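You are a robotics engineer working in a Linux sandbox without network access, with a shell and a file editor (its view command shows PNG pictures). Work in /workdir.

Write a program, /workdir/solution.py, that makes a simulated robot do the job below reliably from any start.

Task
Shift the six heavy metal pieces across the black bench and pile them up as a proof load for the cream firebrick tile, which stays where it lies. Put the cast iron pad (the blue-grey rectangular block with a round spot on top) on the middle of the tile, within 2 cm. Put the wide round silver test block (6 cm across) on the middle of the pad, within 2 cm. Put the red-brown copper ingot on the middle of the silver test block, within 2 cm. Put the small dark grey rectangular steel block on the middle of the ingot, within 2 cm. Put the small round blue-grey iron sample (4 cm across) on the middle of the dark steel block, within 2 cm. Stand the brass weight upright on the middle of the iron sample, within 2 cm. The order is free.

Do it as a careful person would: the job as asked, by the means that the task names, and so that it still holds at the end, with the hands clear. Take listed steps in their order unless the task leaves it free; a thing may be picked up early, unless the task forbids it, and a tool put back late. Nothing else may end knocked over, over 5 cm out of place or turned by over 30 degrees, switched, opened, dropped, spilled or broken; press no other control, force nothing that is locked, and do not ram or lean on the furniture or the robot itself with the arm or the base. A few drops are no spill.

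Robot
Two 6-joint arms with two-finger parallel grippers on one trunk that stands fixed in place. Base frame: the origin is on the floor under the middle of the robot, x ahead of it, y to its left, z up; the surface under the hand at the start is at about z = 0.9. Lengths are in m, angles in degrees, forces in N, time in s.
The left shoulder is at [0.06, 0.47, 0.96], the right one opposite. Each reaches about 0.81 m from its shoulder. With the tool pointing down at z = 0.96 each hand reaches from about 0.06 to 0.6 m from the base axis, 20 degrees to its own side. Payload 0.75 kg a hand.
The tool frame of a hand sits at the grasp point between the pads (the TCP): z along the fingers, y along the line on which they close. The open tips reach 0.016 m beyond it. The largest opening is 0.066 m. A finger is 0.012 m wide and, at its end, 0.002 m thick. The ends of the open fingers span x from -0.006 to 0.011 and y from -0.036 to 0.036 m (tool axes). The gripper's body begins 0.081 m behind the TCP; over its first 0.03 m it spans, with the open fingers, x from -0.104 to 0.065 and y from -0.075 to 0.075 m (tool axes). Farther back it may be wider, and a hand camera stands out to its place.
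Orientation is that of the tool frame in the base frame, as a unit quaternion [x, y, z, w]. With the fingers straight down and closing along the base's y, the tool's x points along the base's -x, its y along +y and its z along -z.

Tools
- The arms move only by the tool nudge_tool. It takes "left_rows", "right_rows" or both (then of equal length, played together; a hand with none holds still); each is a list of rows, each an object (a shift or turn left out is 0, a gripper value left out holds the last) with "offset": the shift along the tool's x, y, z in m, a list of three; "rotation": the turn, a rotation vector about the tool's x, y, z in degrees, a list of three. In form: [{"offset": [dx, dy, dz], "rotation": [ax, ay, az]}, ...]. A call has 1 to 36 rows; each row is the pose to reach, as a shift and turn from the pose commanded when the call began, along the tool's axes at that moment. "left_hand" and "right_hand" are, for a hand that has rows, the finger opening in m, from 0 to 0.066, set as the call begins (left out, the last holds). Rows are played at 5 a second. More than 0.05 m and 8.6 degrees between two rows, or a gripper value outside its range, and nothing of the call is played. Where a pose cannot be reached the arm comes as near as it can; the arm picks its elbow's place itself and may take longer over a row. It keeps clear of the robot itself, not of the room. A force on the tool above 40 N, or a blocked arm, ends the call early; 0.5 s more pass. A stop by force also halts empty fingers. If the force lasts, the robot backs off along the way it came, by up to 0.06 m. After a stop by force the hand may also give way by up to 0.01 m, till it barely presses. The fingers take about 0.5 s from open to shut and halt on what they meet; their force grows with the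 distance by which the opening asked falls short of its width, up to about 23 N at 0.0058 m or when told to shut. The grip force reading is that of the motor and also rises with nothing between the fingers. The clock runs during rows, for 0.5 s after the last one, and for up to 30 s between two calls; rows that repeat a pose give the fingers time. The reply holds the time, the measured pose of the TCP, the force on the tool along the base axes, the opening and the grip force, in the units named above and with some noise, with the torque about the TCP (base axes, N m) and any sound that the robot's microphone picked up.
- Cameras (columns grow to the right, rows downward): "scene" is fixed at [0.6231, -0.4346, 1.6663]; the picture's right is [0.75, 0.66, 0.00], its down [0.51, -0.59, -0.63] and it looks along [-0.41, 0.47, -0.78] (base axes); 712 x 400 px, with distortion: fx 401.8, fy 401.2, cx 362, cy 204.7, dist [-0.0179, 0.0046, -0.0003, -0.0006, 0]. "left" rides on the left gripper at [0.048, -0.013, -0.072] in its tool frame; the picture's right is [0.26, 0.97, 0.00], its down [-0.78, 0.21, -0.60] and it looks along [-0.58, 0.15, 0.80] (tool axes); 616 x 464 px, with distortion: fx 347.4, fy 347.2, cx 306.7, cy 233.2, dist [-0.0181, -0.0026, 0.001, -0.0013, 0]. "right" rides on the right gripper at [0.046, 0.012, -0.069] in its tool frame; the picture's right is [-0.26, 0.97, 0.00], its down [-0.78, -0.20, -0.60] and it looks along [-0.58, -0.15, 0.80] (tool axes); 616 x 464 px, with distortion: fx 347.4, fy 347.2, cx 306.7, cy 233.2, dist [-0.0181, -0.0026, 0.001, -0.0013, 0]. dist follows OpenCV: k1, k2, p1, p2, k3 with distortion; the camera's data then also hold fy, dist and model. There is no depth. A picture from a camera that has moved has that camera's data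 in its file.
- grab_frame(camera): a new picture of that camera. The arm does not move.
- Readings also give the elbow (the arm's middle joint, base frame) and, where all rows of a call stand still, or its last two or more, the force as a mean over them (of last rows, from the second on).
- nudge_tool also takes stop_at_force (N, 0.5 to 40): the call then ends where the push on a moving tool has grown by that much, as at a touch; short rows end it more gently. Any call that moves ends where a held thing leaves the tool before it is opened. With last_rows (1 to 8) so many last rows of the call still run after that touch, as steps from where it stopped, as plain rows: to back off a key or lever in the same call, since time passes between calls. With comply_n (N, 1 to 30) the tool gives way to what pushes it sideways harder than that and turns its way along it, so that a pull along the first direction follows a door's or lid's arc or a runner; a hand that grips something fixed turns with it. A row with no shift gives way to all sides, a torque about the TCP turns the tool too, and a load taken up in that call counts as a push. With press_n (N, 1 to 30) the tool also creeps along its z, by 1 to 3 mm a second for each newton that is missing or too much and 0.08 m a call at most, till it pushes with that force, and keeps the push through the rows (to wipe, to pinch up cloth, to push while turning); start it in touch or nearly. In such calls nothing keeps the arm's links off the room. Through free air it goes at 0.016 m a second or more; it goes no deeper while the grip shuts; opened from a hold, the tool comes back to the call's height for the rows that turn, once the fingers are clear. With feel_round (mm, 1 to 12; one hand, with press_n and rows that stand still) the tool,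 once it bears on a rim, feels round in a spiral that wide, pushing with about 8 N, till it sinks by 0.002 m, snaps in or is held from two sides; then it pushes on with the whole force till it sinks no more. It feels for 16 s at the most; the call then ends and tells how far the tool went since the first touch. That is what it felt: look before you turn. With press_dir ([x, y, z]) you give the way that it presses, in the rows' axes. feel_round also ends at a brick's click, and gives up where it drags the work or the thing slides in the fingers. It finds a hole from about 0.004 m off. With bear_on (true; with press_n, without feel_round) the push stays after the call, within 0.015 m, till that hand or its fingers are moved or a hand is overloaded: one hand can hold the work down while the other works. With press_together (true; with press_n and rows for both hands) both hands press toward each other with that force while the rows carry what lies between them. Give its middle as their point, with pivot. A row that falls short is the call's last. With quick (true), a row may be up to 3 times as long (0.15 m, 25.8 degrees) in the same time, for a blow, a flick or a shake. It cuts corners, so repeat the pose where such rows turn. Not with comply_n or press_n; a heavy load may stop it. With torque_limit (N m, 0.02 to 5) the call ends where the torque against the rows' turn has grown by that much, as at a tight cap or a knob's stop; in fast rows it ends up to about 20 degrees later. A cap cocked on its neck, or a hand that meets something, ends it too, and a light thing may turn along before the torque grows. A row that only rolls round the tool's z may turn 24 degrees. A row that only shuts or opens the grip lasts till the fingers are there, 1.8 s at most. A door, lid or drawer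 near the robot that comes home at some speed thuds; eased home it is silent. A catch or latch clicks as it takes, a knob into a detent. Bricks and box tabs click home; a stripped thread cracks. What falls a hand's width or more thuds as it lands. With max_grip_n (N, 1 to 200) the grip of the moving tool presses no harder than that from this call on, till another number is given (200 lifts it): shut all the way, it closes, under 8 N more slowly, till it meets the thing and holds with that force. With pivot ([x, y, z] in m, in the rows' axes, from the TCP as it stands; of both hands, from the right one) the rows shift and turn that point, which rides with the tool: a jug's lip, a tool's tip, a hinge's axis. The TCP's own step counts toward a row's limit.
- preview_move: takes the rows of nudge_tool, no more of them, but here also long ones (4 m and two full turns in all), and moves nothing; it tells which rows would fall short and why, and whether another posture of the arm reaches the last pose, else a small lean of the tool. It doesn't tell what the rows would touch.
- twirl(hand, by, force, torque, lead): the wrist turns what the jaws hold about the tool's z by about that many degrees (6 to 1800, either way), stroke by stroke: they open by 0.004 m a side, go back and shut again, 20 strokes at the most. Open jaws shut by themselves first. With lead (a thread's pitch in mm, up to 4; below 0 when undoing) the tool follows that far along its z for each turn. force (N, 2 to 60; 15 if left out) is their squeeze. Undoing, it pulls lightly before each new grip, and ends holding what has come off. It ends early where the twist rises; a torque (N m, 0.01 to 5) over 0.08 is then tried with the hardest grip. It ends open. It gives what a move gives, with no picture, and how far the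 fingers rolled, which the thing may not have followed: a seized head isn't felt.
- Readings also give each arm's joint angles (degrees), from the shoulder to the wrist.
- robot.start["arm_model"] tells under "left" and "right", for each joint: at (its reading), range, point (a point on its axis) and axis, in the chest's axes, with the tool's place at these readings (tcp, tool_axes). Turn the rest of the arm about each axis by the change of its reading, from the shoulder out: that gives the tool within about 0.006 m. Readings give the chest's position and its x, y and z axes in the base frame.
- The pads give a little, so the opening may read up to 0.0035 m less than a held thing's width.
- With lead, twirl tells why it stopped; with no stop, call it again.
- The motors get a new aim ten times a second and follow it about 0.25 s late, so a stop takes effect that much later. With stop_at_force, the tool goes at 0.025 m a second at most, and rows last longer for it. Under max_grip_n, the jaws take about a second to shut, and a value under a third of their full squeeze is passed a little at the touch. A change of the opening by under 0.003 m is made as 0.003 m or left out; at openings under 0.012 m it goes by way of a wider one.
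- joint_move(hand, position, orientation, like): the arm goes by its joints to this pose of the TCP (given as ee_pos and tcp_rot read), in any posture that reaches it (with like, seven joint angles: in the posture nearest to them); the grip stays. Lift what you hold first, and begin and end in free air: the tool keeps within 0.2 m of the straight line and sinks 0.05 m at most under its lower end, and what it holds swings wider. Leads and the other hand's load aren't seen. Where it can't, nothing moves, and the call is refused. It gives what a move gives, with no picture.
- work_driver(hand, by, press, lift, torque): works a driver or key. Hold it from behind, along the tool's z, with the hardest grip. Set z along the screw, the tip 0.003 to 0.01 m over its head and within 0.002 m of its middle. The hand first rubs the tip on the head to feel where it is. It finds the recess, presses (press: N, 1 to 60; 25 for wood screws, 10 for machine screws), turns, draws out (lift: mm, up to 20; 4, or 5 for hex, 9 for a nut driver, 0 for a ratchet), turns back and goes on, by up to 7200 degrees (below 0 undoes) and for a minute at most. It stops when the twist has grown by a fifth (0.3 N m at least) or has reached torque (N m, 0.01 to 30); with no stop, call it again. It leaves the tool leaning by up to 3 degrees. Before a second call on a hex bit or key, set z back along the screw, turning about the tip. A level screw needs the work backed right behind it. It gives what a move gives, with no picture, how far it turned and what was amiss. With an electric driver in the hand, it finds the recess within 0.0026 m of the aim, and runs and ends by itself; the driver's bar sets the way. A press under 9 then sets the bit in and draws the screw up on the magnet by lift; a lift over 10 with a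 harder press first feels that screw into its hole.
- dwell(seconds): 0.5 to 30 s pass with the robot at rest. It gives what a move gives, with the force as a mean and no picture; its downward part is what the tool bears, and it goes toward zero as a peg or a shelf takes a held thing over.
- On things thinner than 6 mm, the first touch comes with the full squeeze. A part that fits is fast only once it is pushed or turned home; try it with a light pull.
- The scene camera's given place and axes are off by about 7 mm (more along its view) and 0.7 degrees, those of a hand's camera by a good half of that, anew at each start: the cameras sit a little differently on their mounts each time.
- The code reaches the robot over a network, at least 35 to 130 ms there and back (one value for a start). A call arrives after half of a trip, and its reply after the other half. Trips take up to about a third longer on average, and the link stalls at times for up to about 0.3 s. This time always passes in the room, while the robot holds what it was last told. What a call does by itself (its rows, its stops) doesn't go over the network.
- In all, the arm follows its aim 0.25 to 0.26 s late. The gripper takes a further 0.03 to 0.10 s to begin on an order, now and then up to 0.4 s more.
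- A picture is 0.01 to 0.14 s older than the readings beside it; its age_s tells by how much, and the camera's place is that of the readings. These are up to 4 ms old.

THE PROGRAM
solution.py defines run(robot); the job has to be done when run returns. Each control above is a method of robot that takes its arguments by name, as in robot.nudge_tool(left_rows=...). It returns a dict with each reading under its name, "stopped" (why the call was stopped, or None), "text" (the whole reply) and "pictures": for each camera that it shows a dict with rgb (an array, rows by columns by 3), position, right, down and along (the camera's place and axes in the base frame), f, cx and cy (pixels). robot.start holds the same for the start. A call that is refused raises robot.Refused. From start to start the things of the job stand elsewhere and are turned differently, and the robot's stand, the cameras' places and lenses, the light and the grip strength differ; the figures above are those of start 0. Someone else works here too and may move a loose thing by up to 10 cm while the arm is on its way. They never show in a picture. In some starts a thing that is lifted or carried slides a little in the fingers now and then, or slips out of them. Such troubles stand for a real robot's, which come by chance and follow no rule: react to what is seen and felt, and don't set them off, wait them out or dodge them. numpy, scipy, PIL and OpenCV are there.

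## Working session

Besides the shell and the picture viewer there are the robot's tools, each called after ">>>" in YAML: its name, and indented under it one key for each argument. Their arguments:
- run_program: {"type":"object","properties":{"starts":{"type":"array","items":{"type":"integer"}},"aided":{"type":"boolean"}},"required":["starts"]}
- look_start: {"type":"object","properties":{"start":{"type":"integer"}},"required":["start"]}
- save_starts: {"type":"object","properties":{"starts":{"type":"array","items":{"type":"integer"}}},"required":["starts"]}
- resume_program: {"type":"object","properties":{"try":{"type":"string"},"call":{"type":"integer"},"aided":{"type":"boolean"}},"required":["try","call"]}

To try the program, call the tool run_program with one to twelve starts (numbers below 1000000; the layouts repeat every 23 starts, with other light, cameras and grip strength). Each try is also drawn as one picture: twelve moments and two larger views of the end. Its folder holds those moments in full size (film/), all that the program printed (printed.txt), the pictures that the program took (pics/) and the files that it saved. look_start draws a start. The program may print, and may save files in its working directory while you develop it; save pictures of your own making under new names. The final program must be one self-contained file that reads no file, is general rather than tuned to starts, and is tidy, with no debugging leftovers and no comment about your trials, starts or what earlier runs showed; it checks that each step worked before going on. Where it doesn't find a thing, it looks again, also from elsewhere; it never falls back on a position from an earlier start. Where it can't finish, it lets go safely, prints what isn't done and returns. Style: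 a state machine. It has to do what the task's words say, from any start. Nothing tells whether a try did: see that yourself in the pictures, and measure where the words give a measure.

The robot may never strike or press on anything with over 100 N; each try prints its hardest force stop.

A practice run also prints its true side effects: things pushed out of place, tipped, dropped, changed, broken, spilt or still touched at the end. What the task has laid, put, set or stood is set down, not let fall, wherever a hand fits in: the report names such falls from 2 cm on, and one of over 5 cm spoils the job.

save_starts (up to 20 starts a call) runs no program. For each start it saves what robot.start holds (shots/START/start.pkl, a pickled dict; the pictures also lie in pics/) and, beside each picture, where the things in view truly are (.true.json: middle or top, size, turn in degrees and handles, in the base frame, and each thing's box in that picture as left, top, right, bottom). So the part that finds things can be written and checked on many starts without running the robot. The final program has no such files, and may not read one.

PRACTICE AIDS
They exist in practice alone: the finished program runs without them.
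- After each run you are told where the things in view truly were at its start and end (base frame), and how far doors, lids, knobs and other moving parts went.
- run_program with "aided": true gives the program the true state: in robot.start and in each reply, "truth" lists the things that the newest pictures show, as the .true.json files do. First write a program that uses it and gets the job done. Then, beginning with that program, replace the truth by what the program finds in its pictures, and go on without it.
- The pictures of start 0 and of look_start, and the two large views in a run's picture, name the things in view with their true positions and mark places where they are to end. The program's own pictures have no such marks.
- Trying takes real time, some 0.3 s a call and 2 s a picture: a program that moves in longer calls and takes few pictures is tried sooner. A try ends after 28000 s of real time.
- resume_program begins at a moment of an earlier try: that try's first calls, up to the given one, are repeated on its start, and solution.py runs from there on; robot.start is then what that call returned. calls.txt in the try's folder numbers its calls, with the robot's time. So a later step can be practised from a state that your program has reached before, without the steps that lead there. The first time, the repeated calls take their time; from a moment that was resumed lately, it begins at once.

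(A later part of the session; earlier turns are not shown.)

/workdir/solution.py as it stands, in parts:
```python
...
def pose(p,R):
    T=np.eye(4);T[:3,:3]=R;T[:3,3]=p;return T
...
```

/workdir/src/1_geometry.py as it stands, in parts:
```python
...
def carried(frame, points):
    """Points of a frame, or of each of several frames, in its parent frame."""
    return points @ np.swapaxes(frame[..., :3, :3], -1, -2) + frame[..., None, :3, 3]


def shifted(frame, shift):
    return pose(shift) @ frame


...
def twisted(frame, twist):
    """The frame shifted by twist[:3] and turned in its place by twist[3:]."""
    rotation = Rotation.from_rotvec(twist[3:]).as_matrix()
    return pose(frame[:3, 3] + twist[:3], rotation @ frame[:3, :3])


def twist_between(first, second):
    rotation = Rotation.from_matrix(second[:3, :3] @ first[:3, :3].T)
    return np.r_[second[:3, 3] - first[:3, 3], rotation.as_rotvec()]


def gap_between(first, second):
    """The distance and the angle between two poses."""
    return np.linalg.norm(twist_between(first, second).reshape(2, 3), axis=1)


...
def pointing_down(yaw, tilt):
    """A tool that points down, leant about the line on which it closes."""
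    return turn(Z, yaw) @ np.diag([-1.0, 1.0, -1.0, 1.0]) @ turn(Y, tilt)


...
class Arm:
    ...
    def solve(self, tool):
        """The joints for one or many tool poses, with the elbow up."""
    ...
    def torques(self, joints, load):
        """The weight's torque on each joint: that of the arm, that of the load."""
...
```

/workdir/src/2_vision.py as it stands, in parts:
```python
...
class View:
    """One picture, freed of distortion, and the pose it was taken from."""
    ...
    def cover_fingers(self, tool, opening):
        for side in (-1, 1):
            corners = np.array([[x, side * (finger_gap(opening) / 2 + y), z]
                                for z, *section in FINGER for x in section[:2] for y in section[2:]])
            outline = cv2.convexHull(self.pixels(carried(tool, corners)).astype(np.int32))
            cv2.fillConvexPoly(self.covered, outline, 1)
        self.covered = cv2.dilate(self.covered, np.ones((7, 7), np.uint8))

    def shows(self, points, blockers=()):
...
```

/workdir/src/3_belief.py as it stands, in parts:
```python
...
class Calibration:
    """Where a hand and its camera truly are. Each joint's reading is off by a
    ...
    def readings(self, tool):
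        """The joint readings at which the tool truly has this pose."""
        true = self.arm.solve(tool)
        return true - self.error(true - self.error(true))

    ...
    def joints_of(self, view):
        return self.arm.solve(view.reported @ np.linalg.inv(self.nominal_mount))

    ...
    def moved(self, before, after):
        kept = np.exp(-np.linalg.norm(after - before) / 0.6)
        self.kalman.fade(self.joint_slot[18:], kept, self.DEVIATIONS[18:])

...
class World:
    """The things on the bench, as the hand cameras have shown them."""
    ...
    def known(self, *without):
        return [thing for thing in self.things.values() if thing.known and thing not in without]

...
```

```bash
cd /workdir && cat > src/5_motion.py <<'E'


# ------------------------------------------------------------------ moving

class Halted(Exception):
    """A move has not run to its end."""


@dataclass(frozen=True)
class Pace:
    """The longest shift and turn of one row."""
    step: float
    angle: float


BRISK, LOADED, GENTLE = Pace(0.036, 6 * DEG), Pace(0.022, 4.5 * DEG), Pace(0.011, 2.5 * DEG)


def eased(first, second, pace):
    """The rows of a straight leg, in stretches that each begin and end softly."""
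    counts = 1.5 * gap_between(first, second) / [pace.step, pace.angle]
    stretches = int(counts.max() / 32) + 1
    shares = np.linspace(0, 1, int(np.ceil(max(counts.max() / stretches, 2))) + 1)[1:]
    shares = shares ** 2 * (3 - 2 * shares)
    twist = twist_between(first, second)
    return [[twisted(first, twist * (index + share) / stretches) for share in shares]
            for index in range(stretches)]


class Hand:
    """One arm with its gripper and its camera.

    The soft joints trail their command by their friction and by their give
    under weight, so each command leads by that much. What is left over after
    a move in free air trims the lead for that joint's way of turning.
    """
    FRICTION = np.array([0.05, 0.3, 0.55, 0.05, 0.35, 0.05]) * DEG
    FRICTION_PER_TORQUE = np.array([0, 0.11, 0, 0, 0, 0]) * DEG
    GIVE_TO_ARM = np.array([0, 0.05, 0.05, 0, 0, 0]) * DEG
    GIVE_TO_LOAD = np.array([0, 0.53, 0.1, 0, 0, 0]) * DEG
    PLAY = 0.07 * DEG

    def __init__(self, robot, side, world):
        start = robot.start
        self.robot, self.side = robot, side
        self.arm = Arm(start["arm_model"][side], np.array(start["chest position"]))
        self.command = self.read_pose(start)
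        self.joints = self.arm.solve(self.command)
        self.opening = start[f"{side}_grip_width"]
        mount = np.linalg.inv(self.command) @ View(start["pictures"][side]).reported
        self.calibration = Calibration(world.kalman, self.arm, mount)
        self.play = np.zeros(6)
        self.trim = np.zeros((2, 6))
        self.parked = False

    @property
    def tool(self):
        """Where the tool truly is."""
        return self.calibration.tool(self.joints)

    def read_pose(self, reply):
        rotation = Rotation.from_quat(reply[f"{self.side}_tcp_rot"]).as_matrix()
        return pose(reply[f"{self.side}_ee_pos"], rotation)

    def note(self, reply):
        joints = self.arm.solve(self.read_pose(reply))
        self.calibration.moved(self.joints, joints)
        self.joints, self.opening = joints, reply[f"{self.side}_grip_width"]

    def lead(self, joints):
        own, load = self.arm.torques(joints, self.calibration.load)
        friction = self.FRICTION + self.FRICTION_PER_TORQUE * np.abs(own + load)
        trim = (self.trim[0] * (1 - self.play) + self.trim[1] * (1 + self.play)) / 2
        return self.play * friction + trim - self.GIVE_TO_ARM * own - self.GIVE_TO_LOAD * load

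    def send(self, commands, opening=None, **options):
        """Play these commanded poses as the rows of one call."""
        steps = np.linalg.inv(self.command) @ np.array(commands)
        turns = Rotation.from_matrix(steps[:, :3, :3]).as_rotvec(degrees=True)
        options[f"{self.side}_rows"] = [{"offset": step[:3, 3].tolist(), "rotation": angles.tolist()}
                                        for step, angles in zip(steps, turns)]
        if opening is not None:
            options[f"{self.side}_hand"] = float(opening)
        self.parked = False
        try:
            reply = self.robot.nudge_tool(**options)
        except self.robot.Refused as refusal:
            raise Halted(str(refusal)) from refusal
        self.command = commands[-1]
        self.note(reply)
        if reply["stopped"] or any("out of reach" in key for key in reply):
            self.command = self.arm.tool(self.joints + self.lead(self.joints))
            raise Halted(reply["stopped"] or "the pose is out of reach")

    def play_rows(self, tools, opening, free):
        """Take the tool truly through these poses, one for each row."""
        before = wanted = self.joints
        commands = []
        for tool in tools:
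            previous, wanted = wanted, self.calibration.readings(tool)
            self.play = np.clip(self.play + (wanted - previous) / self.PLAY, -1, 1)
            commands.append(self.arm.tool(wanted + self.lead(wanted)))
        self.send(commands + commands[-1:], opening)
        if free:
            driven = (np.abs(self.play) == 1) & (np.abs(wanted - before) > self.PLAY)
            way = (self.play > 0).astype(int), np.arange(6)
            self.trim[way] = np.clip(self.trim[way] + 0.6 * (wanted - self.joints) * driven, -DEG, DEG)

    def move(self, path, pace, opening=None, free=True):
        """Go through the poses of a path in straight legs."""
        rows = []
        for first, second in zip([self.tool, *path], path):
            for stretch in eased(first, second, pace):
                if len(rows) + len(stretch) > 35:
                    self.play_rows(rows, opening, free)
                    rows = []
                rows += stretch
        self.play_rows(rows, opening, free)

    def miss(self, target):
        """The shift from the fingers' grip point to where the target has it."""
        return (carried(target, GRIP_POINT[None]) - carried(self.tool, GRIP_POINT[None]))[0]

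    def settle(self, target, tolerance):
        """Correct the tool's place in free air; tells whether it is within the tolerance."""
        for _ in range(4):
            if np.linalg.norm(self.miss(target)) < tolerance:
                return True
            self.move([target], GENTLE)
        return np.linalg.norm(self.miss(target)) < tolerance

    def set_opening(self, opening):
        self.send([self.command] * 4, opening)

    def anchor(self):
        """Rows count from the commanded pose, which no reading shows. A joint
        move to where the hand stands makes it known."""
        target = self.arm.tool(self.joints + self.lead(self.joints))
        try:
            reply = self.robot.joint_move(hand=self.side, position=target[:3, 3].tolist(),
                                          orientation=Rotation.from_matrix(target[:3, :3]).as_quat().tolist())
        except self.robot.Refused:
            return
        self.command = target
        self.note(reply)

    def photograph(self):
        view = View(self.robot.grab_frame(camera=self.side)["pictures"][self.side])
        self.joints = self.calibration.joints_of(view)
        self.calibration.aim(view)
        view.cover_fingers(self.tool, self.opening)
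        return view
E
cat > dev/p1.py <<'E'

def run(robot):
    np.set_printoptions(suppress=True,precision=2,linewidth=200)
    w=World();h=Hand(robot,'right',w)
    def rep(tag,T):
        print(tag,'miss',1000*h.miss(T),'dq',(h.joints-h.calibration.readings(T))/DEG,'cmd-read',(h.arm.solve(h.command)-h.joints)/DEG,'play',h.play)
    def anchor():
        target=h.arm.tool(h.joints+h.lead(h.joints));t0=robot.dwell(seconds=.5)['time_s']
        r=robot.joint_move(hand='right',position=target[:3,3].tolist(),orientation=Rotation.from_matrix(target[:3,:3]).as_quat().tolist())
        j=h.joints;h.note(r);h.command=target
        print('anchor moved',(h.joints-j)/DEG,'t',r['time_s']-t0,r['stopped'],'cmd-read',(h.arm.solve(h.command)-h.joints)/DEG)
        return r
    A=pose((.23,-.3,1.12))@pointing_down(0,-20*DEG);B=pose((.23,-.15,1.12))@pointing_down(.7,-.3);C=pose((.33,-.35,1.05))@pointing_down(0,0)
    h.move([A],BRISK);rep('A',A)
    r=anchor();print(r['text'][:300]);h.move([A],GENTLE);rep('A',A)
    for T,n in((B,'B'),(C,'C'),(A,'A'),(C,'C')):
        h.move([T],BRISK);rep(n,T);h.move([T],GENTLE);rep(n,T)
    anchor()
    for d in((0,0,-.02),(0.003,0,-.02),(0,0,-.04),(0,.003,-.04),(0,0,0)):
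        T=shifted(C,np.array(d));h.move([T],GENTLE);rep(str(d),T)
E
cat src/[0-9]*.py dev/p1.py > solution.py
```

```text
(no output)
```

>>> run_program:
  starts: [4]

```text
start 4: the program ran to its end; ended at 29 s after 19 calls; force stops 0; side effects: none; picture: runs/008_start4/film.png
truly, at the start (base frame, m): cast iron pad middle [0.379, -0.245, 0.91], turned -90.0 degrees; firebrick tile middle [0.355, -0.089, 0.916], turned 27.0 degrees; hardness test block middle [0.336, 0.025, 0.907], turned 75.0 degrees; copper ingot sample middle [0.455, -0.224, 0.911], turned -90.0 degrees; steel block middle [0.308, 0.109, 0.912], turned 6.0 degrees; spark sample middle [0.321, 0.212, 0.909], turned -44.0 degrees; brass weight middle [0.537, -0.108, 0.929], turned -118.0 degrees; metallurgical microscope photo button middle [0.385, 0.148, 0.946], slid to -0.0 (shut 0.0, open 0.004); metallurgical microscope power switch middle [0.385, 0.1, 0.941], turned to -0.0 degrees (shut 0.0, open 24.0); microscope lamp knob middle [0.379, 0.21, 0.94], turned to 0.0 degrees (shut 0.0, open 120.0); focus knob middle [0.46, 0.06, 0.948], turned to 0.0 degrees (shut 0.0, open 270.0); specimen mount middle [0.354, 0.28, 0.91], turned -110.0 degrees; objective turret middle [0.617, 0.158, 1.017], turned to 0.0 degrees (shut 0.0, open 120.0); dishes drawer middle [0.515, 0.12, 0.764], slid to 0.0 (shut 0.0, open 0.44)
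truly, at the end (base frame, m): cast iron pad middle [0.379, -0.245, 0.91], turned -90.0 degrees; firebrick tile middle [0.355, -0.089, 0.916], turned 27.0 degrees; hardness test block middle [0.336, 0.025, 0.907], turned 75.0 degrees; copper ingot sample middle [0.455, -0.224, 0.911], turned -90.0 degrees; steel block middle [0.308, 0.109, 0.912], turned 6.0 degrees; spark sample middle [0.321, 0.212, 0.909], turned -44.0 degrees; brass weight middle [0.537, -0.108, 0.929], turned -118.0 degrees; metallurgical microscope photo button middle [0.385, 0.148, 0.946], slid to -0.0 (shut 0.0, open 0.004); metallurgical microscope power switch middle [0.385, 0.1, 0.941], turned to -0.0 degrees (shut 0.0, open 24.0); microscope lamp knob middle [0.379, 0.21, 0.94], turned to 0.0 degrees (shut 0.0, open 120.0); focus knob middle [0.46, 0.06, 0.948], turned to 0.0 degrees (shut 0.0, open 270.0); specimen mount middle [0.354, 0.28, 0.91], turned -110.0 degrees; objective turret middle [0.617, 0.158, 1.017], turned to 0.0 degrees (shut 0.0, open 120.0); dishes drawer middle [0.515, 0.12, 0.764], slid to 0.0 (shut 0.0, open 0.44)
truly, parts that move: metallurgical microscope photo button slides from 0 (shut) to 4 (open) mm: -0 at the start, -0 to -0 on the way, -0 at the end; metallurgical microscope power switch turns from 0 (shut) to 24 (open) degrees: -0 at the start, -0 to -0 on the way, -0 at the end; microscope lamp knob turns from 0 (shut) to 120 (open) degrees: 0 at the start, 0 to 0 on the way, 0 at the end; focus knob turns from 0 (shut) to 270 (open) degrees: 0 at the start, 0 to 0 on the way, 0 at the end; objective turret turns from 0 (shut) to 120 (open) degrees: 0 at the start, 0 to 0 on the way, 0 at the end; dishes drawer slides from 0 (shut) to 440 (open) mm: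 0 at the start, 0 to 0 on the way, 0 at the end
-0.004]
left_ft_force: [0.1, -1.5, 0.9]
left_ft_torque: [0.07, -0.05, 0.04]
left_grip_width: 0.0661
left_grasp_force: 0.1
left_joint angles: [59.6, 9.5, 0.0, 68.1, 0.2, 103.0, 59.5]
left_elbow: [0.1151, 0.3761, 1.246
A miss [0.88 0.27 2.  ] dq [-0.05 -0.25  0.09  0.24  0.31 -0.14] cmd-read [-0.02 -0.15 -0.82 -0.38  0.04 -0.02] play [-1. -1. -1. -1.  1. -1.]
B miss [-0.74  0.57  3.29] dq [-0.21 -0.3   0.21  0.12  0.1   0.09] cmd-read [ 0.26 -0.08 -1.   -0.07 -0.24 -0.17] play [ 1. -1. -1.  1. -1. -1.]
B miss [-0.39 -0.36  2.  ] dq [ 0.01 -0.24  0.09 -0.07 -0.03  0.04] cmd-read [ 0.17  0.95 -1.01 -0.04 -0.17 -0.17] play [ 1.    1.   -1.   -0.67 -1.   -1.  ]
C miss [ 0.45 -0.06  2.18] dq [ 0.1  -0.23  0.2  -0.07 -0.02 -0.13] cmd-read [-0.14  0.05  0.04  0.05  0.18 -0.03] play [-1.   -1.    0.94  1.    1.   -1.  ]
C miss [-0.88 -0.29  0.09] dq [ 0.02 -0.28 -0.25 -0.06  0.13  0.14] cmd-read [-0.12  1.06 -0.71  0.08  0.04 -0.1 ] play [-1.    1.   -1.    1.    1.    0.83]
A miss [ 0.26 -1.34  2.2 ] dq [ 0.05 -0.42  0.05  0.2   0.01 -0.32] cmd-read [ 0.12  1.08 -0.86 -0.34  0.16  0.37] play [ 1.  1. -1. -1.  1.  1.]
A miss [-0.07 -0.48  0.9 ] dq [-0.06 -0.18  0.01  0.12 -0.02 -0.13] cmd-read [ 0.1   1.09 -0.85 -0.38  0.16  0.37] play [ 0.22  1.   -1.   -1.    0.85  1.  ]
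C miss [ 0.08 -0.11  0.31] dq [ 0.06  0.07  0.13 -0.05 -0.16  0.17] cmd-read [-0.17 -0.11 -0.97  0.1   0.33 -0.25] play [-1. -1. -1.  1.  1. -1.]
C miss [-0.13 -0.21  0.01] dq [ 0.09  0.1   0.1  -0.09 -0.21  0.33] cmd-read [-0.23 -0.19 -1.02  0.18  0.47 -0.51] play [-1. -1. -1.  1.  1. -1.]
anchor moved [-0.04 -0.08 -0.16  0.    0.08 -0.04] t 0.8000000000000007 None cmd-read [-0.1  -0.06 -0.83  0.08  0.31 -0.34]
(0, 0, -0.02) miss [0.86 0.12 1.68] dq [-0.08 -0.17  0.16  0.19  0.09 -0.45] cmd-read [-0.06  0.02  0.11 -0.1  -0.27  0.07] play [-1. -1.  1.  1. -1. -1.]
(0.003, 0, -0.02) miss [-1.53 -0.11 -0.69] dq [-0.04 -0.11 -0.25 -0.09 -0.08  0.09] cmd-read [-0.11  0.06 -0.74 -0.24 -0.16  0.23] play [-1. -1. -1. -1. -1.  1.]
(0, 0, -0.04) miss [-0.22  0.14  1.21] dq [ 0.21 -0.09  0.14 -0.37 -0.2   0.39] cmd-read [-0.07  0.5   0.04  0.26  0.01 -0.13] play [ 1.   -0.39  1.    0.33 -1.    1.  ]
(0, 0.003, -0.04) miss [0.08 1.43 0.01] dq [-0.07  0.13  0.13 -0.26 -0.01 -0.02] cmd-read [ 0.08 -0.11 -0.96  0.23  0.4   0.05] play [ 1. -1. -1.  1.  1.  1.]
(0, 0, 0) miss [ 0.25 -0.25  0.88] dq [ 0.19 -0.29 -0.12 -0.17  0.28  0.2 ] cmd-read [-0.31  1.6  -0.8   0.3   0.12 -0.31] play [-1.  1. -1.  1.  1. -1.]
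```

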